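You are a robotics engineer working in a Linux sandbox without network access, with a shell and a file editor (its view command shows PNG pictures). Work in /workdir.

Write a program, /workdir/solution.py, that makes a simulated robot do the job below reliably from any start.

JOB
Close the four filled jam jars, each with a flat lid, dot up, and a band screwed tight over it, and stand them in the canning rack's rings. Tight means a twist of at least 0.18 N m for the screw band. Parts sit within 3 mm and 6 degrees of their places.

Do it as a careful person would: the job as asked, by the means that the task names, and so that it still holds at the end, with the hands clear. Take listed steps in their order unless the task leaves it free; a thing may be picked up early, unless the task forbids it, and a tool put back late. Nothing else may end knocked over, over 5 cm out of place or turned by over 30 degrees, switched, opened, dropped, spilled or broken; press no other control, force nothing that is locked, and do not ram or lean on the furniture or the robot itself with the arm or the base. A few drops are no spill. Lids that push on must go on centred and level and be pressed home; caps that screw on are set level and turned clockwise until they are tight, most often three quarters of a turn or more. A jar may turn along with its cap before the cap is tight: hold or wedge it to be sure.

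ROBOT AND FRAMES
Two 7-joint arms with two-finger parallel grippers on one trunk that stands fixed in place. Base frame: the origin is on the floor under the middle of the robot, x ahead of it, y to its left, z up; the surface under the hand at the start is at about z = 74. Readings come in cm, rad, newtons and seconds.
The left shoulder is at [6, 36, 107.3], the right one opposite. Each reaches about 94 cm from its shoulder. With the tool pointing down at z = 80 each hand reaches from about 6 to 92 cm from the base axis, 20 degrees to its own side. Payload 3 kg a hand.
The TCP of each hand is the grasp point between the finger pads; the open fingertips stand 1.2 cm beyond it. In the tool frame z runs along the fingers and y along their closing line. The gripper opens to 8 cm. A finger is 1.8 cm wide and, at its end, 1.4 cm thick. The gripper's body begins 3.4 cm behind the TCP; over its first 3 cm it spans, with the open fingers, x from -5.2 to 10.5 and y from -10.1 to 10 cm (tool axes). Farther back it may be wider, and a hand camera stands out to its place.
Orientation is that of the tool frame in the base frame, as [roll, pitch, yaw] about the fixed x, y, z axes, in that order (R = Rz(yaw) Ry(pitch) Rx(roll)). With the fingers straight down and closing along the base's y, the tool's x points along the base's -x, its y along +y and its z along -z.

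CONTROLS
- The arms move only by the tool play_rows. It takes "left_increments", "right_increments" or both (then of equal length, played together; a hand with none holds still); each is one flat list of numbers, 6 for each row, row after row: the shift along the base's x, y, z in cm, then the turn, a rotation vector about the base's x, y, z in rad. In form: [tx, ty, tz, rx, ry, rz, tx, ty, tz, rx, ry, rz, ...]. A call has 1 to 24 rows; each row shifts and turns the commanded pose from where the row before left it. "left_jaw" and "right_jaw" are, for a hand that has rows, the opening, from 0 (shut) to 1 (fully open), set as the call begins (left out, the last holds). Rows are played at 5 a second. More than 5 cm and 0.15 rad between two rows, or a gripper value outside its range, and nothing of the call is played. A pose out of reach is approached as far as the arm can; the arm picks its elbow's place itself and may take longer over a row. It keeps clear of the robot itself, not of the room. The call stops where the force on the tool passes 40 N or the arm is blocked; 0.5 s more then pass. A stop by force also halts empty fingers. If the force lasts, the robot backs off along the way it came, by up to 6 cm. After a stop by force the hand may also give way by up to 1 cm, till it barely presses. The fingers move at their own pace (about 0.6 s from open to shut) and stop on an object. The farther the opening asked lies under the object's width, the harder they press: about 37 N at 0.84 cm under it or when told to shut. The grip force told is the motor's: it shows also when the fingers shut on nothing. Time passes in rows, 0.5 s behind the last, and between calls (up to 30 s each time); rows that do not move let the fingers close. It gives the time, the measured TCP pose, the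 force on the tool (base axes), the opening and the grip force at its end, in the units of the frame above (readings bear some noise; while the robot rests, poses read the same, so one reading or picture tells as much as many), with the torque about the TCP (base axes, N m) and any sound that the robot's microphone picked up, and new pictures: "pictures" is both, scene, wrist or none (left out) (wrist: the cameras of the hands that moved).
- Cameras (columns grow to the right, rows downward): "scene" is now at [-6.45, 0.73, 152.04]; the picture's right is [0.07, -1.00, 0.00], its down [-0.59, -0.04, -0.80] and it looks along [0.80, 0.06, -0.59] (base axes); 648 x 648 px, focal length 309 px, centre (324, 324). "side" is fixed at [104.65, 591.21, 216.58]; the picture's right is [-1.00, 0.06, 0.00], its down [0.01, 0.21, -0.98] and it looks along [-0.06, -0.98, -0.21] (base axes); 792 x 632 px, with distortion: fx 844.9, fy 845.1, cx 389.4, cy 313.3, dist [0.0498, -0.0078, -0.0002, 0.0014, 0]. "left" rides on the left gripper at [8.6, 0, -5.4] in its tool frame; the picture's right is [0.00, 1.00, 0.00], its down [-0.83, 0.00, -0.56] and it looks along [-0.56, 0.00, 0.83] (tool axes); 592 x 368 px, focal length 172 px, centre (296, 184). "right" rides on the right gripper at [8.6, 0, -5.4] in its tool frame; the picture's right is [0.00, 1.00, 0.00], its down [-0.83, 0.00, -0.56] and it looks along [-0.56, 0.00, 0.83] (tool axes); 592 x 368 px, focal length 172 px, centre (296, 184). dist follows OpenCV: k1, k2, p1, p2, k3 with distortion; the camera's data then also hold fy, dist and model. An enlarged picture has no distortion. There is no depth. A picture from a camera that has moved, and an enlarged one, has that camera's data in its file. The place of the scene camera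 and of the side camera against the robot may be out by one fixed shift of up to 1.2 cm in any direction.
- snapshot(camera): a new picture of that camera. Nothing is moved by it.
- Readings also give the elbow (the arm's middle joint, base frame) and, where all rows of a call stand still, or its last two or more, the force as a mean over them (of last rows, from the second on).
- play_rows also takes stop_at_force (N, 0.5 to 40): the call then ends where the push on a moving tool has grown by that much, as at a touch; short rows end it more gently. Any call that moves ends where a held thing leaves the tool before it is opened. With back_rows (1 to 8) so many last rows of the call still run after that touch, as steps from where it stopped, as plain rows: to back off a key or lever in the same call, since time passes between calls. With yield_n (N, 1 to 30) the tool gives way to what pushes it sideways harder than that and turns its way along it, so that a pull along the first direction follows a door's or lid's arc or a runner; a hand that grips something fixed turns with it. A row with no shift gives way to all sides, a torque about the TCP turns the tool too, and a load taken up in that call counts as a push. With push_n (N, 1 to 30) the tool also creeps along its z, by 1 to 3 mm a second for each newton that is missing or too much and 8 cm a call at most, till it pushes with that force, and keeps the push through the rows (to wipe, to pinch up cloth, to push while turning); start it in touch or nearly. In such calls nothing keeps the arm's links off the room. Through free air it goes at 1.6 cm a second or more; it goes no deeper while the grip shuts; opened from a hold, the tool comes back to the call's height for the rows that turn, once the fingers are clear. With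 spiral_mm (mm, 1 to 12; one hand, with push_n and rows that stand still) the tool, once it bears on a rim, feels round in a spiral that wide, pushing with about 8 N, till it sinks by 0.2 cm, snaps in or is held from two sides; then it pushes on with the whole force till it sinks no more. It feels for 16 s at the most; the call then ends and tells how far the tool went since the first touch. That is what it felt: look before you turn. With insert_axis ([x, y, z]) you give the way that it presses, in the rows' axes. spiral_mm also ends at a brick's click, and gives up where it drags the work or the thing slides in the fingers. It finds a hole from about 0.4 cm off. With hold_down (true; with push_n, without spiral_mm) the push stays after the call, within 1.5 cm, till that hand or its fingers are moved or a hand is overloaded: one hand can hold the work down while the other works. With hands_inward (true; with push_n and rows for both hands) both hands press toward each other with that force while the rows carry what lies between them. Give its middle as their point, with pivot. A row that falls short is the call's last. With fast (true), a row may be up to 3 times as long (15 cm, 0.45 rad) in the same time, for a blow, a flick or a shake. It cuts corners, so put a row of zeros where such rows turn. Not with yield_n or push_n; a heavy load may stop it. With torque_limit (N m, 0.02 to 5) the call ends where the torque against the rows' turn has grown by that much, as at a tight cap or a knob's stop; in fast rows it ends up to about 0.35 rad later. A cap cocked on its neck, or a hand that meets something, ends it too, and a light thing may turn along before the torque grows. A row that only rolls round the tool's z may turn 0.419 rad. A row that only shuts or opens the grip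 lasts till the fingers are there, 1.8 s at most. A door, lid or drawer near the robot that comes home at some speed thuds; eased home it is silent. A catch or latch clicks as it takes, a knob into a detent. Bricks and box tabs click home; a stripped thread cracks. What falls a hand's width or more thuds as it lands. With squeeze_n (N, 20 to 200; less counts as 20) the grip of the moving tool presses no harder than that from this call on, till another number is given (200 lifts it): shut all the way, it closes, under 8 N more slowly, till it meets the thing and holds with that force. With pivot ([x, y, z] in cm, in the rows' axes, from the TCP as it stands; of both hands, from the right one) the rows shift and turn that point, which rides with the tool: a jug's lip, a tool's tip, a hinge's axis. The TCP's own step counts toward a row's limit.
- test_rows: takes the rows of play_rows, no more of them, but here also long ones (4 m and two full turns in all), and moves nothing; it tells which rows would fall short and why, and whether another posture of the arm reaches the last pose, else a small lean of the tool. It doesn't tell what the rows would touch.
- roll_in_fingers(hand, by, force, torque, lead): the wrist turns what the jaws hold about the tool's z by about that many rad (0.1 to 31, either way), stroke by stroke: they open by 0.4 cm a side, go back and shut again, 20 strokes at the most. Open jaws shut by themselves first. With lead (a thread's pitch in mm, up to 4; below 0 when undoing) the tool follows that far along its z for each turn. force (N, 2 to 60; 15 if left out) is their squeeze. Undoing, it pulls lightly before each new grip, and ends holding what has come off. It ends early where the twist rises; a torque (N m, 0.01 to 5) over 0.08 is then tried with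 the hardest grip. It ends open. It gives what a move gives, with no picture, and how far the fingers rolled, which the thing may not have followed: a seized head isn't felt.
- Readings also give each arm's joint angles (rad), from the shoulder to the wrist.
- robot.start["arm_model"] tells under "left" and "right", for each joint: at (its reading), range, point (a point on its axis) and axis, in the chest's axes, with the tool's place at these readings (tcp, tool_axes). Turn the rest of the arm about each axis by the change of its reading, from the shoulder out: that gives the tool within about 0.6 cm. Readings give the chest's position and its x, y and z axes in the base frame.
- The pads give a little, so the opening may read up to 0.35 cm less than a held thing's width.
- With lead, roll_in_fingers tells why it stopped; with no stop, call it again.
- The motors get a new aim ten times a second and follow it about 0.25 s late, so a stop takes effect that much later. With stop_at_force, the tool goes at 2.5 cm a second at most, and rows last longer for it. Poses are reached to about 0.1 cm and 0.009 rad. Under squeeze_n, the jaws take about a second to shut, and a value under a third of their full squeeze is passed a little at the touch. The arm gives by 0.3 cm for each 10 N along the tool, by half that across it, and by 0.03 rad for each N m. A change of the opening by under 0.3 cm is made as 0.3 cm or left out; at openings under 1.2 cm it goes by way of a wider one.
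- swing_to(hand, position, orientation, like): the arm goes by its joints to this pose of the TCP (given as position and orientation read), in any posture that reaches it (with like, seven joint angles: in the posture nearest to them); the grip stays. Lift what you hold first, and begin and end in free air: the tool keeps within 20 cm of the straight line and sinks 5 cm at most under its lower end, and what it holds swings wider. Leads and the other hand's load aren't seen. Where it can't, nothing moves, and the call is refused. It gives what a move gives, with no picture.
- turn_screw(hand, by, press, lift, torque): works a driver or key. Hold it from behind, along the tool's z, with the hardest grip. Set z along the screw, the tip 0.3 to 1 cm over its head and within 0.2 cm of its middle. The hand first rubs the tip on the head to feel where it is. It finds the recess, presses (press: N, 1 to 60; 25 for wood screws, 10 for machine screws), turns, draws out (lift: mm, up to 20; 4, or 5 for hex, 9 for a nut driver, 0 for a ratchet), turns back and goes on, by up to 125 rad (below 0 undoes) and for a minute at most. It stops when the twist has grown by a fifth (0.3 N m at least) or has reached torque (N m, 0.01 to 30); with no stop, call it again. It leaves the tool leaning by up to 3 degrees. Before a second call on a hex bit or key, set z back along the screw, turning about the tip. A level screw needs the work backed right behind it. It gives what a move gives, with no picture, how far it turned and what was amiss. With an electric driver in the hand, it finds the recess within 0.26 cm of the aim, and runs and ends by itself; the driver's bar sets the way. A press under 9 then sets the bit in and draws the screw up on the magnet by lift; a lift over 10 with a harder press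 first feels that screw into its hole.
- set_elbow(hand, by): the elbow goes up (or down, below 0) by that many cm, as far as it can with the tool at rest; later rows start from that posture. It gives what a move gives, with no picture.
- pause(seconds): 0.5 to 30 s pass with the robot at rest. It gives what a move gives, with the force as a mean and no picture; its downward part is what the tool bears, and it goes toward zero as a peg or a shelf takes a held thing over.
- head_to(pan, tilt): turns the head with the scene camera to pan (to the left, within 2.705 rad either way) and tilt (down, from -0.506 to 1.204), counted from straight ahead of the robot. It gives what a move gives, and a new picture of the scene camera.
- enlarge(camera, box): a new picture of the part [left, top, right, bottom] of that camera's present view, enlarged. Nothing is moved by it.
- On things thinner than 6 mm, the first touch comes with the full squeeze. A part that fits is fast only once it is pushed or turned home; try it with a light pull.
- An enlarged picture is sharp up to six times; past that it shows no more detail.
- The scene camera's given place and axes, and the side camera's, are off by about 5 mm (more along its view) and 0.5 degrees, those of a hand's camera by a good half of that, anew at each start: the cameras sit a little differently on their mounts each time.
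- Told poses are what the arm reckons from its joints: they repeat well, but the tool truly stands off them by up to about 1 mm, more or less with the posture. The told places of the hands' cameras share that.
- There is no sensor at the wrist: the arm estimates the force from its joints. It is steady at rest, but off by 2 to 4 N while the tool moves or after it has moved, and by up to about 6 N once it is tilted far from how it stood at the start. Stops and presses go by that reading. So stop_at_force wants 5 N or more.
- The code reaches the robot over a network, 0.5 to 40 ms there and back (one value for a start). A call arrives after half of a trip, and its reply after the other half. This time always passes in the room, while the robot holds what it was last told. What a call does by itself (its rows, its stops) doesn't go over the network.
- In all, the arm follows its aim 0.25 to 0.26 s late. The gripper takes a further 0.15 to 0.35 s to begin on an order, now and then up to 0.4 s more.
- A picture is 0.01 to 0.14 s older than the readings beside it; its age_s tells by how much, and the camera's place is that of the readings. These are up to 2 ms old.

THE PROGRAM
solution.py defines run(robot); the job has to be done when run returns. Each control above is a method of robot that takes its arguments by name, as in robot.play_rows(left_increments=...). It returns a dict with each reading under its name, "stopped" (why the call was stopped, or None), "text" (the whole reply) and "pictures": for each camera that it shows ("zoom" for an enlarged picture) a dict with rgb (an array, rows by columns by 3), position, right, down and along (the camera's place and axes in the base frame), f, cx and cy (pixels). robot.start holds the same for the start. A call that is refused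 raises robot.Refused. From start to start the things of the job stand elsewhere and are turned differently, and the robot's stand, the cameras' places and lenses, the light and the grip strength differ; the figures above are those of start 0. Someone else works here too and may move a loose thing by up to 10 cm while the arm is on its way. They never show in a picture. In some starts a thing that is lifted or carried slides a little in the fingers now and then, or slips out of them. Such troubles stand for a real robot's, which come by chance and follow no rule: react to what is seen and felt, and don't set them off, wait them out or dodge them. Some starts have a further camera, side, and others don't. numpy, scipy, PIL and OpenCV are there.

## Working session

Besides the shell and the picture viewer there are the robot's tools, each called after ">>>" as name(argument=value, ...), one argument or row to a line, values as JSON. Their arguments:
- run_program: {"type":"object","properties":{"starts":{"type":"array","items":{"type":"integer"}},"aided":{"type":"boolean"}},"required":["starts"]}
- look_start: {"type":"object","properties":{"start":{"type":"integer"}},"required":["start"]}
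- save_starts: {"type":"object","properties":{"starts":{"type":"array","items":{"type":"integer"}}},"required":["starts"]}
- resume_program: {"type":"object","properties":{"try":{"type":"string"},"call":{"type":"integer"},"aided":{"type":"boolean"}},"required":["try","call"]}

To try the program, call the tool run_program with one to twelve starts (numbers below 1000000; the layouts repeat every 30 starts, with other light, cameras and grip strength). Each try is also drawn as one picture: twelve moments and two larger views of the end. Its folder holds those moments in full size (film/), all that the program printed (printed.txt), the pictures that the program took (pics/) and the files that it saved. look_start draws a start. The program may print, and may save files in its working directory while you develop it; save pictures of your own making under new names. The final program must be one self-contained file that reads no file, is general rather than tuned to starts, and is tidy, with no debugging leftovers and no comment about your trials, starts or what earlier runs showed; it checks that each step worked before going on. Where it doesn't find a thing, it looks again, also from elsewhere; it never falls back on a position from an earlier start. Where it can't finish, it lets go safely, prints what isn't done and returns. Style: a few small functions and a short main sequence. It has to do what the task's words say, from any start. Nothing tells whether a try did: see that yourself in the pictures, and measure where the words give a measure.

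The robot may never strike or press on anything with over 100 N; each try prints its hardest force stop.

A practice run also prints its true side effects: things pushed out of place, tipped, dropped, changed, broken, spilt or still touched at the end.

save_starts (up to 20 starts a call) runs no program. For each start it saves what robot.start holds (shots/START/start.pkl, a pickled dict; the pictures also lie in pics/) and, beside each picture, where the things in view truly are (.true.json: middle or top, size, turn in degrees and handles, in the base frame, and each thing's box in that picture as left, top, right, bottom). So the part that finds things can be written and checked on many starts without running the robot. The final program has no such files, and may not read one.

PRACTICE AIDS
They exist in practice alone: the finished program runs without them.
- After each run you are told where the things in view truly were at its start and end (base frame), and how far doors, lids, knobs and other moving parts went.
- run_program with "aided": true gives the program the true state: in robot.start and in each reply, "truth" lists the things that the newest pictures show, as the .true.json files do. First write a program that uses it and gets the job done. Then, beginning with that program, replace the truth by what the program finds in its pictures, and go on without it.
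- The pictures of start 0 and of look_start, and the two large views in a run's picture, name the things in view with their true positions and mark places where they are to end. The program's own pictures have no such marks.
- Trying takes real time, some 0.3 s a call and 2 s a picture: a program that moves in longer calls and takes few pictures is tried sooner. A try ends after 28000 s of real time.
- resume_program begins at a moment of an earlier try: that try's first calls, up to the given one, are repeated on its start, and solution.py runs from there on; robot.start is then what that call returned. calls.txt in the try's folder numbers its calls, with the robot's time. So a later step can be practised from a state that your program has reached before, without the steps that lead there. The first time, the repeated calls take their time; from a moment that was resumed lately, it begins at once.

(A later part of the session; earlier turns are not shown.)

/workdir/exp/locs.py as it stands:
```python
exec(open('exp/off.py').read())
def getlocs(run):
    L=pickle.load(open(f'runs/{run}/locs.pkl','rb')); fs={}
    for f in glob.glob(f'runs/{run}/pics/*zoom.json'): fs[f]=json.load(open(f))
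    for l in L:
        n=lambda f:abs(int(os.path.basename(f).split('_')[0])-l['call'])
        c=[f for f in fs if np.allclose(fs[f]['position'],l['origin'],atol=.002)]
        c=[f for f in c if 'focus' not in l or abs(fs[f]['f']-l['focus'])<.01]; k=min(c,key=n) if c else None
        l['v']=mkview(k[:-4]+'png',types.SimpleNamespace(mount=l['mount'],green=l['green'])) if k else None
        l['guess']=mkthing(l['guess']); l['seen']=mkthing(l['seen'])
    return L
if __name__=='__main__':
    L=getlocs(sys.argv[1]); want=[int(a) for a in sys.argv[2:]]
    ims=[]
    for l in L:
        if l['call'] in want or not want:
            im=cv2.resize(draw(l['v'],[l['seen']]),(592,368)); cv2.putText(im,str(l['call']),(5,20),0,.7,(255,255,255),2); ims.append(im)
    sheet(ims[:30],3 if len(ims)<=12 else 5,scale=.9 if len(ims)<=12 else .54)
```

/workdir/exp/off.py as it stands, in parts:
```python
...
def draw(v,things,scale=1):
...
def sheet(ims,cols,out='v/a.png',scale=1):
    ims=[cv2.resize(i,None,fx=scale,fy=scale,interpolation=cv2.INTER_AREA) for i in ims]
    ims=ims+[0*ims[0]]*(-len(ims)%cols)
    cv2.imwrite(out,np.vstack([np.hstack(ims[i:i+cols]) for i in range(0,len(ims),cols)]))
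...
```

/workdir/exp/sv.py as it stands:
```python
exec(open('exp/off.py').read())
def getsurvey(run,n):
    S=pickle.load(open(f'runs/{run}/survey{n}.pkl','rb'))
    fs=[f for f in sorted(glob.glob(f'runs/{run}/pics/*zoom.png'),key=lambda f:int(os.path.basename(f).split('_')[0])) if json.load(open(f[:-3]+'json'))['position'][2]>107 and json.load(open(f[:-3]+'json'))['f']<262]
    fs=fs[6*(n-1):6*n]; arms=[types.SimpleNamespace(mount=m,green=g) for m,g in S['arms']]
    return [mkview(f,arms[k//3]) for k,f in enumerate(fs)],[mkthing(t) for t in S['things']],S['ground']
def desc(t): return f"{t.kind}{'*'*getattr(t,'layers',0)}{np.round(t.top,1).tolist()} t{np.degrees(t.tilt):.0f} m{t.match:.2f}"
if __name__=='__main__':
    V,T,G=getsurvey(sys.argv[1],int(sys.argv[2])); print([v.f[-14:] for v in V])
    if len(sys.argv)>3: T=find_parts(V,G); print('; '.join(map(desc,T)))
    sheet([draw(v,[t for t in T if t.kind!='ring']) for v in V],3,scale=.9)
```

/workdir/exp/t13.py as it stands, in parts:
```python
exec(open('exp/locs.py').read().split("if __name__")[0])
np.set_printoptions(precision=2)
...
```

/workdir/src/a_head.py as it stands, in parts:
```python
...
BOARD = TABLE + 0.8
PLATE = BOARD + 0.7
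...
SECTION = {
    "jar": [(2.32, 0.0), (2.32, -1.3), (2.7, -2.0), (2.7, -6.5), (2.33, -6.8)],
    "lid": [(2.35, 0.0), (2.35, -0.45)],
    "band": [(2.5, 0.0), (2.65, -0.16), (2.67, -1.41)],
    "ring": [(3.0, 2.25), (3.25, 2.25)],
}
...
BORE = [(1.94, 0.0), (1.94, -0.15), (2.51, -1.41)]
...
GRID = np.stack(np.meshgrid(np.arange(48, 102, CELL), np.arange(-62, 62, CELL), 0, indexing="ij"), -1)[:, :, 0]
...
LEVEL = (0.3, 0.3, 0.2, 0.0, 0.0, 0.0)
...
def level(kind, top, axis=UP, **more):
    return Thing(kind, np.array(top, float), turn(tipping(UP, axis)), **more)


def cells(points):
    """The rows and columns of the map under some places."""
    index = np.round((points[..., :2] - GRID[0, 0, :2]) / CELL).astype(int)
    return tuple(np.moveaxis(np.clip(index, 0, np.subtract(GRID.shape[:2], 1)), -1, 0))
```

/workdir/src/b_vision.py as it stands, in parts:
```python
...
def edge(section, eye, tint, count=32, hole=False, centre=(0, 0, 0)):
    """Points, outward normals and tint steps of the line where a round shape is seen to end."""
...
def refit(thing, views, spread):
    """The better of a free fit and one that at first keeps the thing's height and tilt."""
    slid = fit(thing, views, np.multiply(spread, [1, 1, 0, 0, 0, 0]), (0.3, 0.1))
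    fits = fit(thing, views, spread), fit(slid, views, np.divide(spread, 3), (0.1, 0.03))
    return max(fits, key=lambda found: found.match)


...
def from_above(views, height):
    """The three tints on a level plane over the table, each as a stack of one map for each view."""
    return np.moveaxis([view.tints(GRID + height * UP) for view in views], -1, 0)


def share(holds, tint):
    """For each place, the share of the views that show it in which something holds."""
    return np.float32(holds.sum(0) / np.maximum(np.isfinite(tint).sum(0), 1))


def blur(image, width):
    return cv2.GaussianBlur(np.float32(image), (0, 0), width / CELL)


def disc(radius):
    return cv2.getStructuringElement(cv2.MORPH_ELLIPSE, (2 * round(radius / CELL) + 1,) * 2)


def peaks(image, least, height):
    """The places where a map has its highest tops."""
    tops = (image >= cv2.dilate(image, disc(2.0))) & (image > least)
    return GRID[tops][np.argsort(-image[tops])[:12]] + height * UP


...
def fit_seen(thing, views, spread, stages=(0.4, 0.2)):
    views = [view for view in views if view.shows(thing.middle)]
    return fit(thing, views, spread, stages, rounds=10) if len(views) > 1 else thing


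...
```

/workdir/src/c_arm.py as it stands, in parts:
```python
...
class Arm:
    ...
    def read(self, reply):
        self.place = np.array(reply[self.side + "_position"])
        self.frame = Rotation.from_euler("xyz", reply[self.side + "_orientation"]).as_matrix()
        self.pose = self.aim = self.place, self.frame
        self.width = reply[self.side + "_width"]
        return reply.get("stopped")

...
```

View /workdir/v/a.png

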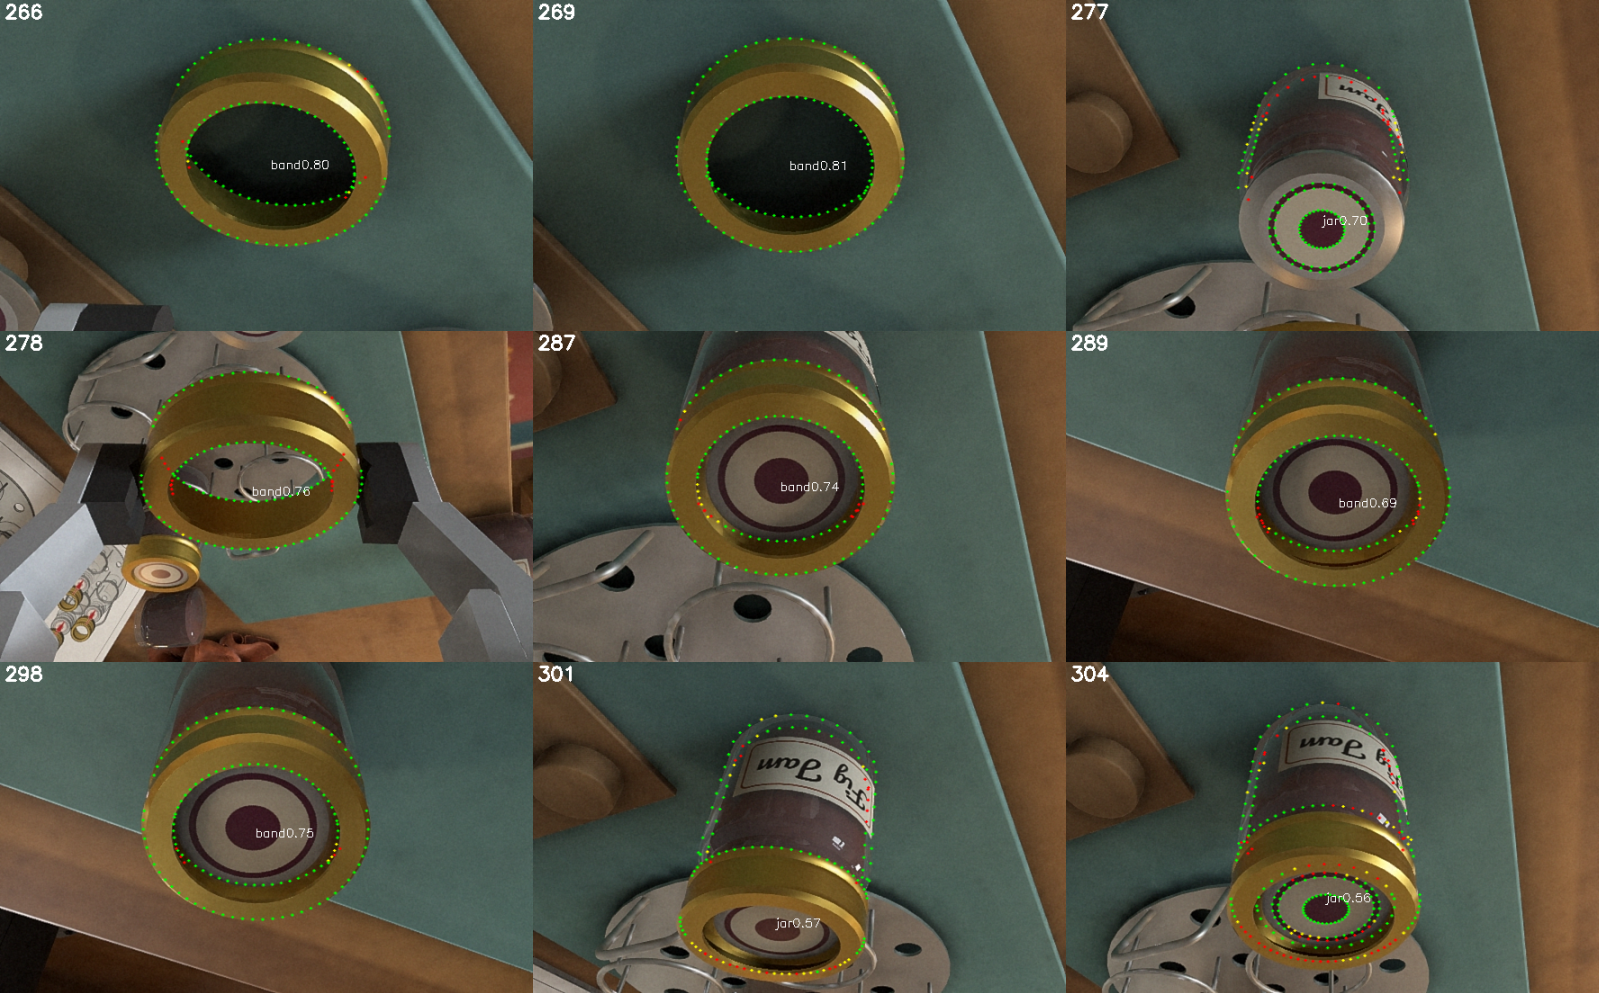

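```bash
cd /workdir && cat > exp/t11.py <<'E'
exec(open('exp/sv.py').read().split("if __name__")[0])
V,T,G=getsurvey('017_start13',2)
ims=[]
board = np.uint8(G == np.float32(BOARD)); region = (cv2.dilate(board, disc(13.0)) > 0) & (G < PLATE) & (GRID[..., 0] > 51)
for h in (1.2,7.0,7.6):
    l,r,p=from_above(V,BOARD+h); gold=share(p<-.18,p); resp=(blur(gold, 1.8) - blur(gold, 0.8) / 2)*region
    P=peaks(resp,.15,BOARD+h); print(h,[(np.round(x[:2],1).tolist(),round(float(resp[cells(x)]),2)) for x in P],resp[cells(np.array([66.9,14.3]))])
    ims+=[cv2.resize(np.uint8(np.clip(a,0,255))[::-1,::-1],None,fx=1.5,fy=1.5) for a in(gold*255,resp*500+60)]
for x in((66.9,14.3,82.0),(66.9,14.3,82.4)):
    print(desc(fit_seen(level('band',x),V,[0.5, 0.5, 0.3, 0,0, 0])))
sheet(ims,2)
E
python3 exp/t11.py
```

```text
1.2 [([68.0, -34.0], 0.3), ([85.8, -34.8], 0.28), ([59.2, -21.5], 0.25)] 0.08114736
7.0 [([67.0, 14.2], 0.17)] 0.17085639
7.6 [] 0.14406243
band[66.9, 14.3, 82.1] t0 m0.73
band[66.9, 14.3, 82.1] t0 m0.73
```

View /workdir/v/a.png

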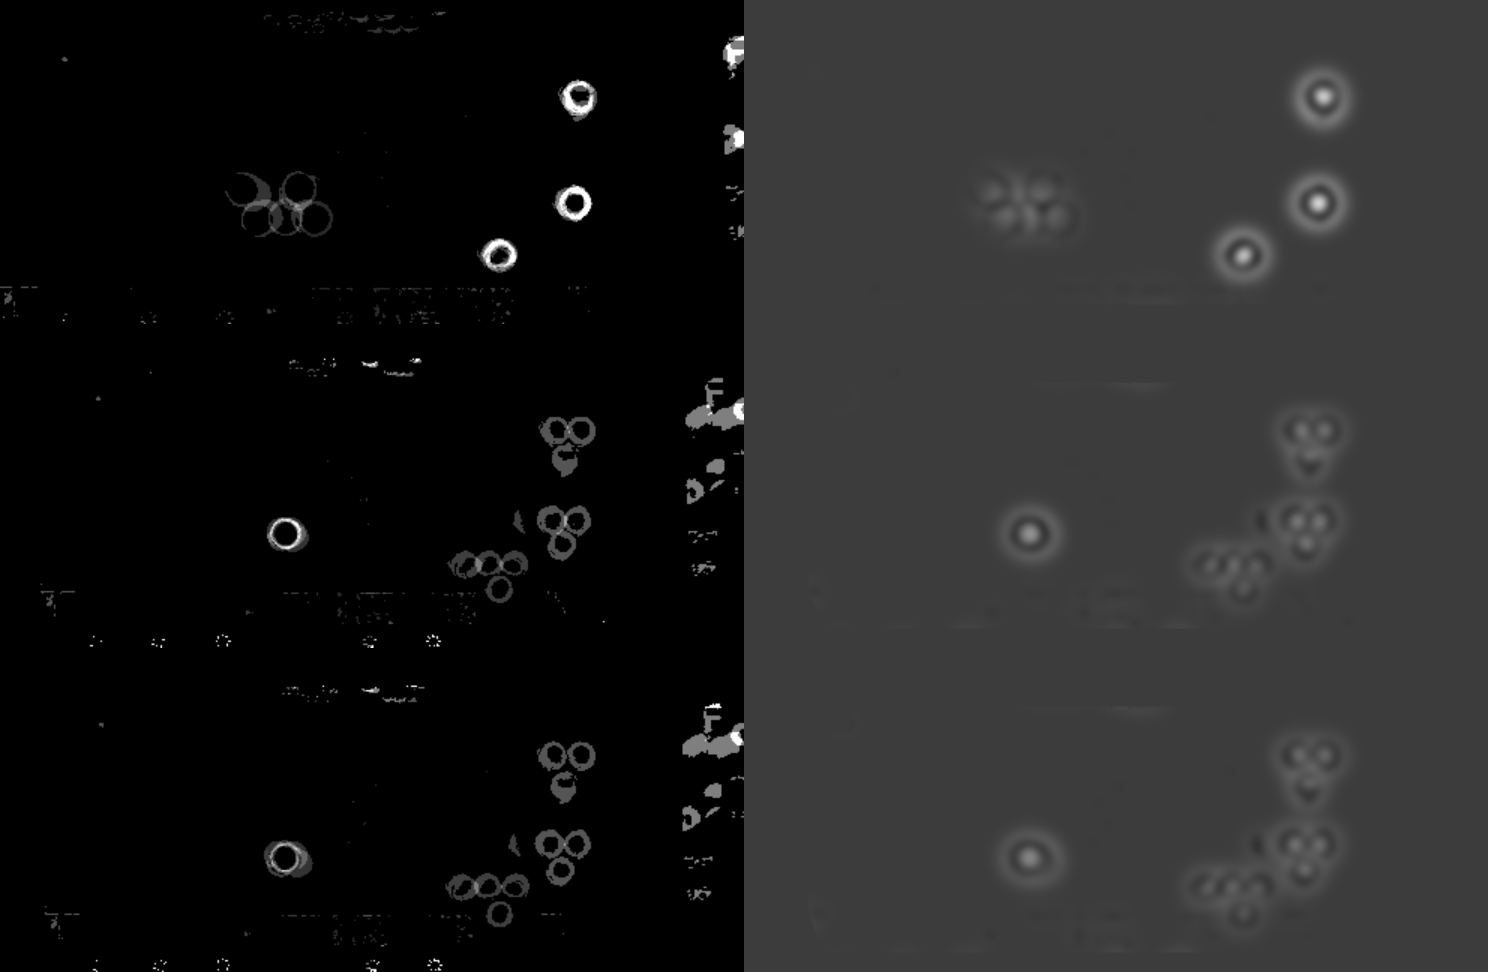

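```bash
cd /workdir && cat > exp/t14.py <<'E'
exec(open('exp/locs.py').read().split("if __name__")[0])
np.set_printoptions(precision=2)
ims=[]
old=edges_of
def onjar(thing,eye):
    gold=np.array((0,0,-4))
    return [edge(SECTION["band"], eye, gold, 64), edge(BORE[:2], eye, -gold, 64, hole=True)]
def nobore(thing,eye):
    gold=np.array((0,0,-4)); b=edge(BORE[:2], eye, -gold, 64, hole=True); near=b[0]@eye>0
    return [edge(SECTION["band"], eye, gold, 64), [c[near] for c in b]]
R=[]
for run in sys.argv[1:]:
  for l in getlocs(run):
    t=l['seen']
    if t.kind=='band' and 81<t.top[2]<84 and l['v']:
        x=min([x for x in l['truth'] if 'band' in x['name']],key=lambda x:np.linalg.norm(t.top-x['centre'])); out=[]
        for edges_of in (old,onjar,nobore):
            s=refit(l['guess'],[l['v']],(.3,.3,.3,.02,.02,0)); s2=refit(l['guess'],[l['v']],LEVEL); out.append([s.top[2]-x['centre'][2]-.7,s2.top[2]-x['centre'][2]-.7,s2.match])
        edges_of=old
        print(run[-2:],l['call'],x['centre'][2],*np.array(out))
        if l['call'] in(252,106,115,127): ims.append(draw(l['v'],[t]))
sheet(ims,2,scale=.9)
E
python3 exp/t14.py 017_start1 017_start13
```

```text
t1 105 81.8 [-0.35 -0.06  0.65] [-0.26 -0.13  0.5 ] [-0.06 -0.1   0.9 ]
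t1 107 81.8 [-0.18 -0.04  0.69] [0.1  0.15 0.5 ] [-0.02 -0.03  0.89]
t1 117 81.5 [-0.1  -0.07  0.82] [-0.12 -0.11  0.68] [-0.04 -0.02  0.93]
t1 128 81.3 [-0.03  0.05  0.82] [0.04 0.06 0.9 ] [-0.04 -0.01  0.92]
t1 252 81.8 [-0.31 -0.26  0.59] [-0.56 -0.61  0.62] [-0.1  -0.1   0.91]
t1 282 81.8 [-0.06 -0.1   0.69] [-0.78 -1.07  0.56] [-0.03  0.07  0.84]
t1 292 81.5 [-0.01 -0.01  0.85] [-0.07 -0.07  0.7 ] [0.03 0.02 0.93]
t1 303 81.3 [0.04 0.05 0.86] [0.06 0.07 0.9 ] [0.03 0.04 0.92]
t1 423 81.8 [-0.25 -0.05  0.65] [-0.94 -0.06  0.53] [-0.05 -0.05  0.9 ]
t1 425 81.8 [-0.03 -0.08  0.66] [-0.72 -1.05  0.56] [-0.06  0.06  0.84]
t1 435 81.5 [-0.08 -0.05  0.78] [-0.1  -0.1   0.72] [-0.    0.01  0.92]
t1 446 81.3 [0.07 0.06 0.84] [0.08 0.09 0.87] [0.04 0.05 0.92]
t1 562 81.8 [-0.02 -0.1   0.67] [-0.97 -1.04  0.56] [-0.08 -0.06  0.88]
t1 564 81.8 [-0.04 -0.08  0.65] [-1.17 -1.11  0.53] [-0.05  0.07  0.84]
t1 574 81.5 [-0.03  0.02  0.85] [-0.06 -0.05  0.71] [0.04 0.04 0.92]
t1 586 81.3 [0.06 0.03 0.79] [0.06 0.07 0.84] [0.02 0.03 0.85]
13 132 81.8 [ 0.05 -0.04  0.63] [-1.31 -1.39  0.55] [-0.06 -0.05  0.91]
13 137 81.8 [-0.   -0.09  0.73] [ 0.07 -0.12  0.49] [-0.07 -0.06  0.9 ]
13 147 81.5 [-0.06 -0.04  0.77] [-0.07 -0.07  0.64] [-0.02  0.    0.92]
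13 158 81.4 [-0.1  -0.1   0.87] [-0.11 -0.09  0.92] [-0.07 -0.07  0.93]
13 168 81.3 [-0.03 -0.03  0.85] [0.02 0.05 0.89] [-0.03 -0.03  0.91]
13 297 81.3 [-0.14 -0.07  0.8 ] [-0.09 -0.05  0.84] [-0.09 -0.07  0.84]
13 307 81.3 [-0.01  0.01  0.86] [-0.01  0.02  0.9 ] [-0.03  0.    0.92]
13 429 81.8 [-0.01 -0.06  0.71] [-1.17 -0.34  0.54] [-0.12 -0.12  0.92]
13 431 81.8 [-0.12 -0.01  0.66] [-0.81  0.06  0.52] [-0.05  0.    0.85]
13 441 81.5 [-0.04 -0.02  0.83] [-0.08 -0.07  0.7 ] [-0.02 -0.01  0.94]
13 452 81.3 [-0.06 -0.04  0.86] [-0.05 -0.03  0.92] [-0.09 -0.06  0.93]
```

View /workdir/v/a.png

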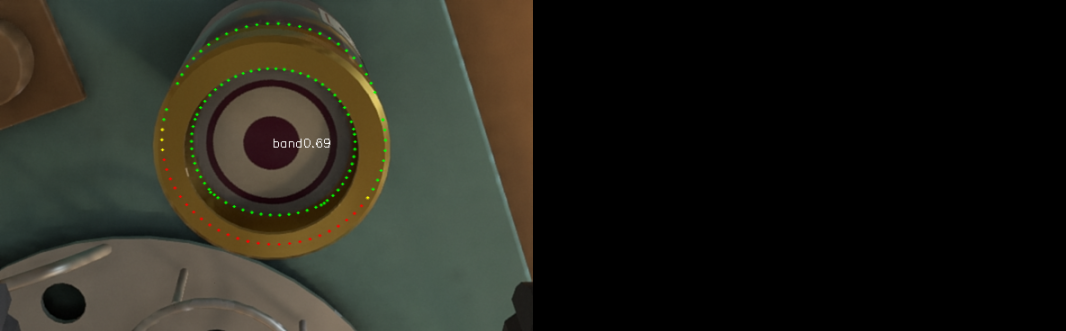

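```bash
cd /workdir && ls && wc -l src/*.py && cat mk.sh && cat src/a_head.py src/b_vision.py
```

```text
exp
grid.py
handgrid.py
lg.sh
mk.sh
mont.py
pics
runs
shots
show_truth.py
solution.py
src
start0
v
  156 src/a_head.py
  293 src/b_vision.py
  192 src/c_arm.py
  125 src/d_bench.py
  196 src/e_job.py
  962 total
#!/bin/sh
cd /workdir; cat src/a_head.py src/b_vision.py src/c_arm.py src/d_bench.py src/e_job.py > solution.py
[ "$1" = final ] || cat exp/dev.py >> solution.py
python3 -c "exec(open('solution.py').read())" && wc -l solution.py
"""Closes four jam jars and stands them in the canning rack.

Each jar is stood on a free spot of the board, gets its lid and its band, is
screwed tight while it is pressed down, and is then carried to a ring. All
places come from the hand cameras. Lengths are in cm, angles in rad.
"""
from dataclasses import dataclass, replace
from functools import partial

import cv2
import numpy as np
from scipy.optimize import least_squares
from scipy.spatial.transform import Rotation

UP = np.array([0.0, 0.0, 1.0])
DOWN = np.diag([-1.0, 1.0, -1.0])
TABLE = 74.0
BOARD = TABLE + 0.8
PLATE = BOARD + 0.7

# Half sections as (radius, height), counted from the middle of the top face.
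SECTION = {
    "jar": [(2.32, 0.0), (2.32, -1.3), (2.7, -2.0), (2.7, -6.5), (2.33, -6.8)],
    "lid": [(2.35, 0.0), (2.35, -0.45)],
    "band": [(2.5, 0.0), (2.65, -0.16), (2.67, -1.41)],
    "ring": [(3.0, 2.25), (3.25, 2.25)],
}
JAM = [(2.1, -0.68), (2.1, -1.3), (2.46, -2.1), (2.46, -5.7), (2.3, -6.33)]
MOUTH = [(2.1, 0.0), (2.1, -0.68)]
BORE = [(1.94, 0.0), (1.94, -0.15), (2.51, -1.41)]
RINGS = np.array([(x, y, 0.0) for x in (-4.41, 4.41) for y in (-4.41, 4.41)])
HOLES = np.vstack([RINGS, [(0, 0, 0)]] + [[(d, 0, 0), (0, d, 0)] for d in (-7.82, -3.61, 3.61, 7.82)])
HANDLES = np.array([(x, y, 3.9) for x in (-10.7, 10.7) for y in np.linspace(-1.8, 1.8, 7)])

# How far over the jar's rim the top of a lid, of a tight band and of a loose band lies.
LID_RISE, TIGHT_RISE, LOOSE_RISE = 0.28, 0.4, 0.9

# The part of the table that is mapped, seen from above.
CELL = 0.25
GRID = np.stack(np.meshgrid(np.arange(48, 102, CELL), np.arange(-62, 62, CELL), 0, indexing="ij"), -1)[:, :, 0]

# How far a thing may be from where it is thought to be: three shifts, then three turns.
ANY_WAY = (0.4, 0.4, 0.3, 0.12, 0.12, 0.08)
IN_HAND = (0.3, 0.3, 0.3, 0.06, 0.06, 0.06)
LEVEL = (0.3, 0.3, 0.2, 0.0, 0.0, 0.0)
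IN_PLANE = (0.3, 0.3, 0.0, 0.0, 0.0, 0.0)

MARGINS = (0.25, 0.75, 1.5)
HOVER = 7.5 * UP
RANDOM = np.random.default_rng(0)


@dataclass(frozen=True)
class Part:
    """How a kind of part is looked at and held."""
    size: float             # half the width of a close picture
    sure: float             # the least match that counts as seen
    width: float = 0.0      # between the pads
    depth: float = 0.0      # of the pads' touch under its top
    back: tuple = (0, 0)    # of the TCP behind that touch, upright and on top of that when leaning
    give: float = 0.0       # how much higher it may be gripped
    skew: float = 0.0       # how far the closing line may be from level
    squeeze: float = 0.0
    play: float = 0.35      # how much higher than its goal the hand may stop
    leans: tuple = ()


PARTS = {
    "jar": Part(5.5, 0.25, 5.35, 2.5, (0.3, 0.7), 0.4, 0.1, 35, 0.35,
                (0, 0.15, 0.3, 0.45, 0.6, 0.8, 1.05, -0.25, -0.45, -0.6)),
    "lid": Part(3.2, 0.55, 4.62, 0.3, (0.55, 0), 0.9, 0.3, 20, 1.3, (0, 0.15, 0.3, 0.45, 0.6)),
    "band": Part(3.8, 0.45, 5.3, 0.55, (0.68, 0), 0.5, 0.32, 25, 0.22, (0, 0.15, 0.3, 0.45, 0.6)),
    "ring": Part(3.0, 0.5),
}
FOOT_LEANS = (1.9, 2.1, 2.3, 2.5)   # for a lying jar that is taken by its foot


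class Trouble(Exception):
    """A step did not work out; the table has to be looked at anew."""


# ------------------------------------------------------------------ geometry

def unit(vectors):
    return vectors / np.maximum(np.linalg.norm(vectors, axis=-1, keepdims=True), 1e-9)


def turn(vector):
    return Rotation.from_rotvec(vector).as_matrix()


def tipping(start, end):
    """The shortest turn, as a rotation vector, that takes one direction to another."""
    hinge = np.cross(start, end)
    return unit(hinge) * np.arctan2(np.linalg.norm(hinge, axis=-1), end @ start)[..., None]


def spokes(count):
    angle = np.arange(count) * 2 * np.pi / count
    return np.stack([np.cos(angle), np.sin(angle), 0 * angle], 1)


def apart(one, other):
    """The distance between places as seen from above."""
    return np.linalg.norm((one - other)[..., :2], axis=-1)


@dataclass(eq=False)
class Thing:
    """A part, given by the middle of its top face and its own axes.

    A jar has one layer on it with its lid, and two with its band as well.
    """
    kind: str
    top: np.ndarray
    frame: np.ndarray
    match: float = 0.0
    layers: int = 0

    @property
    def axis(self):
        return self.frame[:, 2]

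    @property
    def tilt(self):
        return np.arccos(np.clip(self.axis[2], -1, 1))

    @property
    def middle(self):
        return self.top - 3.4 * self.axis * (self.kind == "jar")

    def at(self, points):
        return self.top + np.asarray(points) @ self.frame.T

    def over(self, place):
        """The thing moved sideways to a place."""
        return replace(self, top=np.r_[place[:2], self.top[2]])

    def surface(self, count=80):
        """Points all over the thing; of the rack, those of its handles."""
        if self.kind == "rack":
            return self.at(np.vstack([HANDLES, HANDLES * [0.94, 1.2, 1]]))
        section = np.array([(0, 0)] + SECTION[self.kind])
        line = np.linspace(section[:-1], section[1:], count // 4).reshape(-1, 1, 2)
        return self.at((line[..., :1] * spokes(count) + line[..., 1:] * UP).reshape(-1, 3))


def level(kind, top, axis=UP, **more):
    return Thing(kind, np.array(top, float), turn(tipping(UP, axis)), **more)


def cells(points):
    """The rows and columns of the map under some places."""
    index = np.round((points[..., :2] - GRID[0, 0, :2]) / CELL).astype(int)
    return tuple(np.moveaxis(np.clip(index, 0, np.subtract(GRID.shape[:2], 1)), -1, 0))


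# -------------------------------------------------------------------- seeing

class View:
    """A hand camera's picture as three tints that are nought on the board.

    The tints are light, red and purple. The table has no purple either, glass
    and jam have much of it, and gold has less than none.
    """

    def __init__(self, shot, arm):
        self.arm = arm
        self.origin = np.array(shot["position"])
        self.axes = np.array([shot["right"], shot["down"], shot["along"]]).T
        self.focus = shot["f"]
        self.centre = np.array([shot["cx"], shot["cy"]]) - 0.5
        self.logs = np.log(cv2.GaussianBlur(np.float32(shot["rgb"]), (0, 0), 0.8) + 4)

    def balance(self):
        """The colour of the board, which is the greenest large patch in view."""
        red = self.logs[..., 0] - self.logs[..., 1]
        return np.median(self.logs[red < np.percentile(red, 8) + 0.1], axis=0)

    def pixels(self, points, mount=None):
        mount = self.arm.mount if mount is None else mount
        ray = (points - self.origin) @ self.axes - mount[..., :3]
        ray = ray - np.cross(mount[..., 3:], ray)
        return ray[..., :2] / np.maximum(ray[..., 2:], 0.1) * self.focus + self.centre

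    def shows(self, point):
        pixel = self.pixels(point)
        return (pixel > 5).all() and (pixel < np.subtract(self.logs.shape[1::-1], 5)).all()

    def tints(self, points, mount=None):
        """The tints at a grid of places; not a number where it is out of view."""
        where = np.float32(self.pixels(points, mount))
        logs = cv2.remap(self.logs, where, None, cv2.INTER_LINEAR, borderValue=[np.nan] * 3)
        return (logs - self.arm.green) @ [[0, 1, 0.77], [1, -1, -1.77], [0, 0, 1]]


def edge(section, eye, tint, count=32, hole=False, centre=(0, 0, 0)):
    """Points, outward normals and tint steps of the line where a round shape is seen to end."""
    section = np.array(section)
    if not hole:
        section = np.vstack([section, section * [-1, 1]])
    radial = spokes(count)
    eye = eye - centre
    eyes = np.stack([radial @ eye, np.full(count, eye[2])], 1)
    rays = unit(section - eyes[:, None])
    ahead = unit([0, section[:, 1].mean()] - eyes)[:, None]
    aside = ahead[..., 0] * rays[..., 1] - ahead[..., 1] * rays[..., 0]
    pick = aside.argmin(1) if hole else aside.argmax(1)
    ray = rays[np.arange(count), pick]
    points = centre + radial * section[pick, :1] + UP * section[pick, 1:]
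    return points, UP * ray[:, :1] - radial * ray[:, 1:], np.tile(tint, (count, 1))


def flanks(section, eye, tint, count=12):
    """The same for the two straight sides of a tall round shape."""
    radii, heights = np.array(section)[::-1].T
    height = np.tile(np.linspace(heights[0], heights[-1], count), 2)[:, None]
    radius = np.interp(height, heights, radii)
    spread = np.arccos(min(1, radii.max() / np.hypot(*eye[:2])))
    angle = np.arctan2(eye[1], eye[0]) + np.repeat([-spread, spread], count)
    radial = np.stack([np.cos(angle), np.sin(angle), 0 * angle], 1)
    return radial * radius + UP * height, radial, np.tile(tint, (2 * count, 1)) * np.sin(spread)


def edges_of(thing, eye):
    """All edges by which a part is known, in its own frame."""
    ink, jam, glass, gold, dark = np.array([(-1, 1, 0), (0, 4, 0), (0, 0, 7), (0, 0, -4), (-1.2, 0, 0)])
    marks = [edge([(radius, LID_RISE * (thing.kind == "jar"))], eye, step)
             for radius, step in ((0.648, ink), (1.353, -ink), (1.514, ink))]
    if thing.kind == "lid":
        return marks
    if thing.kind == "band":
        return [edge(SECTION["band"], eye, gold, 64), edge(BORE, eye, -gold, 64, hole=True)]
    if thing.kind == "jar":
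        outlines = [line(shape, eye, glass) for line in (edge, flanks) for shape in (SECTION["jar"], JAM)]
        if not thing.layers:
            facing = np.clip(3 * unit(eye)[2] - 0.6, 0, 1)
            return outlines + [edge(MOUTH, eye, jam * facing, 64, hole=True)]
        body = [[column[line[0][:, 2] < -1.5] for column in line] for line in outlines]
        band = [edge(SECTION["band"], eye, gold, 64, centre=TIGHT_RISE * UP),
                edge(BORE[:2], eye, -gold, hole=True, centre=TIGHT_RISE * UP)]
        if unit(eye)[2] < 0.5:
            marks, band = [], band[:1]
        return body + marks + band * (thing.layers == 2)
    centres, count = (HOLES, 12) if thing.kind == "rack" else (np.zeros((1, 3)), 32)
    return [edge([(0.755, 0), (0.755, -0.15)], eye, dark, count, True, centre) for centre in centres]


def matcher(thing, views, gap):
    """A function that tells how well the pictures show the thing's edges, from -1 to 1.

    It takes rows of changes: a shift and a turn of the thing, then optionally
    a shift and a turn of the camera on its mount.
    """
    probes = []
    for view in views:
        eye = (view.origin - thing.top) @ thing.frame
        points, normals, steps = map(np.vstack, zip(*edges_of(thing, eye)))
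        width = max(gap, np.linalg.norm(eye) / view.focus)
        pairs = np.vstack([points - width * normals, points + width * normals])
        probes.append((view, pairs @ thing.frame.T, steps))

    def match(changes):
        turns = turn(changes[:, 3:6]).transpose(0, 2, 1)
        total, count = 0, 0
        for view, pairs, steps in probes:
            mount = view.arm.mount + changes[:, None, 6:] if changes.shape[1] > 6 else None
            places = thing.top + changes[:, None, :3] + pairs @ turns
            inside, outside = np.split(view.tints(places, mount), 2, axis=1)
            contrast = np.tanh(((inside - outside) * steps).sum(2))
            total, count = total + np.nansum(contrast, 1), count + len(steps)
        return total / count
    return match


def climb(score, spread, rounds, tries=120):
    """Cross-entropy search for the change with the best score; also tells how sure it is."""
    best, scatter = np.zeros(len(spread)), np.diag(np.square(spread))
    for number in range(rounds):
        guesses = RANDOM.multivariate_normal(best, scatter, tries * (1 if number else 4))
        good = guesses[np.argsort(-score(guesses))[:tries // 6]]
        scatter = 0.4 * scatter + 0.6 * (good - best).T @ (good - best) / len(good)
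        best = good.mean(0)
    return best


def shifted(thing, change):
    return replace(thing, top=thing.top + change[:3], frame=turn(change[3:6]) @ thing.frame)


def fit(thing, views, spread, stages=(0.3, 0.1, 0.03), rounds=14):
    """The thing moved to where the pictures show it best; spread is how far it may be off."""
    for gap in stages:
        match = matcher(thing, views, gap)
        change = climb(match, np.multiply(spread, gap / stages[0]), rounds)
        thing = shifted(thing, change)
    return replace(thing, match=matcher(thing, views, 0.07)(np.zeros((1, 6)))[0])


def refit(thing, views, spread):
    """The better of a free fit and one that at first keeps the thing's height and tilt."""
    slid = fit(thing, views, np.multiply(spread, [1, 1, 0, 0, 0, 0]), (0.3, 0.1))
    fits = fit(thing, views, spread), fit(slid, views, np.divide(spread, 3), (0.1, 0.03))
    return max(fits, key=lambda found: found.match)


def calibrate(arm, rack, views):
    """Finds how the camera sits on the hand from views of the rack; gives the misfit in pixels."""
    for spread in 0.5, 0.2:
        fits = [fit(rack, [view], np.multiply(spread, [1, 1, 1, 0.02, 0.02, 0.05]), rounds=20) for view in views]
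        seen = [view.pixels(found.at(HOLES)) for view, found in zip(views, fits)]

        def misfit(guess):
            holes = shifted(rack, np.r_[guess[6:8], 0, 0, 0, guess[8]]).at(HOLES)
            misses = [view.pixels(holes, guess[:6]) - pixels for view, pixels in zip(views, seen)]
            return np.r_[np.ravel(misses), guess[:3] / 0.3, guess[3:6] / 0.005]
        solution = least_squares(misfit, np.zeros(9), loss="soft_l1")
        arm.mount = solution.x[:6]
        rack = shifted(rack, np.r_[solution.x[6:8], 0, 0, 0, solution.x[8]])
    return np.abs(solution.fun).mean()


# -------------------------------------------------------------------- survey

def from_above(views, height):
    """The three tints on a level plane over the table, each as a stack of one map for each view."""
    return np.moveaxis([view.tints(GRID + height * UP) for view in views], -1, 0)


def share(holds, tint):
    """For each place, the share of the views that show it in which something holds."""
    return np.float32(holds.sum(0) / np.maximum(np.isfinite(tint).sum(0), 1))


def blur(image, width):
    return cv2.GaussianBlur(np.float32(image), (0, 0), width / CELL)


def disc(radius):
    return cv2.getStructuringElement(cv2.MORPH_ELLIPSE, (2 * round(radius / CELL) + 1,) * 2)


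def peaks(image, least, height):
    """The places where a map has its highest tops."""
    tops = (image >= cv2.dilate(image, disc(2.0))) & (image > least)
    return GRID[tops][np.argsort(-image[tops])[:12]] + height * UP


def best_apart(things, least, room):
    """The things that match well, leaving out each that is in the room of a better one."""
    kept = []
    for thing in sorted(things, key=lambda thing: -thing.match):
        if thing.match > least and all(np.linalg.norm(thing.middle - other.middle) > room for other in kept):
            kept.append(thing)
    return kept


def fit_seen(thing, views, spread, stages=(0.4, 0.2)):
    views = [view for view in views if view.shows(thing.middle)]
    return fit(thing, views, spread, stages, rounds=10) if len(views) > 1 else thing


def find_rack(views):
    """The rack by the pattern of its holes, with its x axis toward a handle."""
    light = from_above(views, PLATE)[0]
    dark = share(light < -0.7, light)
    dark = blur(dark, 0.4) - blur(dark, 1.2)
    guesses = []
    for yaw in np.arange(0, np.pi / 2, 0.06):
        pattern = np.zeros((81, 81), np.float32)
        pattern[tuple(np.round(HOLES @ turn(yaw * UP).T / CELL + 40).astype(int).T[:2])] = 1
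        fitness = cv2.filter2D(dark, -1, pattern)
        top = GRID.reshape(-1, 3)[fitness.argmax()] + PLATE * UP
        guesses.append(Thing("rack", top, turn(yaw * UP), fitness.max()))
    rack = fit_seen(max(guesses, key=lambda guess: guess.match), views, [0.3, 0.3, 0, 0, 0, 0.03])

    def wire(rack):
        lines = rack.at(np.array([HANDLES, HANDLES * [1.07, 1, 1]]))
        purple = np.array([view.tints(lines)[..., 2] for view in views])
        return np.nansum(purple[:, 0] - purple[:, 1])
    return max(rack, replace(rack, frame=rack.frame @ turn(np.pi / 2 * UP)), key=wire)


def find_ground(views):
    """A map of how high the board, the plates on it and the clutter behind it stand."""
    _, red, purple = from_above(views, BOARD)
    green = blur(share((red < 0.14) & (purple < 0.14), red) > 0, 0.25) > 0.6
    _, labels, sizes, _ = cv2.connectedComponentsWithStats(np.uint8(green))
    bare = labels == 1 + sizes[1:, cv2.CC_STAT_AREA].argmax()
    corners = cv2.boxPoints(cv2.minAreaRect(cv2.findNonZero(np.uint8(bare))))
    board = cv2.fillConvexPoly(np.zeros(bare.shape, np.uint8), np.int32(corners.round()), 1) > 0
    plates = cv2.morphologyEx(np.uint8(board & ~bare), cv2.MORPH_OPEN, np.ones((25, 25), np.uint8))
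    light, red, purple = from_above(views, TABLE)
    paper, plush = (red < 0.45) & (light > -0.3), (red > 0.75) & (light + red > 0.2)
    clutter = share((purple > 0.12) & (paper | plush), red) > 0.7
    clutter[:int(corners[:, 1].max()) - 24] = False
    clutter = cv2.morphologyEx(np.uint8(clutter & ~board), cv2.MORPH_OPEN, disc(1.0))
    behind = np.maximum.accumulate(cv2.dilate(clutter, disc(0.5)), axis=0)
    rise = np.minimum(1.8 * CELL * np.cumsum(behind, axis=0), 27)
    return np.float32(np.where(board, BOARD + 0.6 * plates, TABLE + rise))


def find_lids(views, region):
    lids = []
    for height in BOARD + np.array([0.6, 2.1, 7.1, 7.8]):
        purple = from_above(views, height)[2]
        dots = share(purple > 0.45, purple)
        for top in peaks((blur(dots, 0.35) - 1.4 * blur(dots, 1.0)) * region, 0.08, height):
            lids.append(fit_seen(level("lid", top), views, [0.2, 0.2, 0.3, 0.03, 0.03, 0], (0.3, 0.15)))
    return best_apart(lids, 0.2, 2.0)


def find_bands(views, region):
    bands = []
    for height in BOARD + np.array([1.2, 7.6]):
        purple = from_above(views, height)[2]
        gold = share(purple < -0.18, purple)
        for top in peaks((blur(gold, 1.8) - blur(gold, 0.8) / 2) * region, 0.15, height):
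            bands.append(fit_seen(level("band", top), views, [0.5, 0.5, 0.3, 0, 0, 0]))
    return best_apart(bands, 0.22, 2.0)


def find_jars(views, region):
    """Jars that stand, lean or lie."""
    height = BOARD + 2.8
    light, red, purple = from_above(views, height)
    jam = share((purple > 0.3) & (light + red < 0.35), red)
    jars = []
    for middle in peaks(blur(jam * region, 1.5), 0.25, height):
        guesses = [level("jar", middle + 4 * UP)]
        guesses += [level("jar", middle + 3.4 * axis - 0.5 * UP, axis) for axis in spokes(8)]
        spread = [0.8, 0.8, 0.3, 0.2, 0.2, 0.2]
        guesses = [fit_seen(guess, views, spread, (0.5,)) for guess in guesses]
        for guess in sorted(guesses, key=lambda guess: -guess.match)[:3]:
            jars.append(fit_seen(guess, views, np.multiply(spread, 0.5), (0.3, 0.15)))
    resting = [jar for jar in jars if TABLE - 0.8 < jar.surface(16)[:, 2].min() < PLATE + 2.5]
    return best_apart(resting, 0.18, 4.5)


def find_parts(views, ground):
    """The jars with what is on them, and the loose lids and bands."""
    board = np.uint8(ground == np.float32(BOARD))
    region = (cv2.dilate(board, disc(13.0)) > 0) & (ground < PLATE) & (GRID[..., 0] > 51)
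    jars, loose = find_jars(views, region), []
    for layers, rise, found in (1, LID_RISE, find_lids(views, region)), (2, TIGHT_RISE, find_bands(views, region)):
        jars += [level("jar", part.top - rise * UP, match=layers, layers=layers)
                 for part in found if part.top[2] > BOARD + 6]
        loose += [part for part in found if part.top[2] <= BOARD + 6]
    return best_apart(jars, 0, 4.5)[:4] + loose
```

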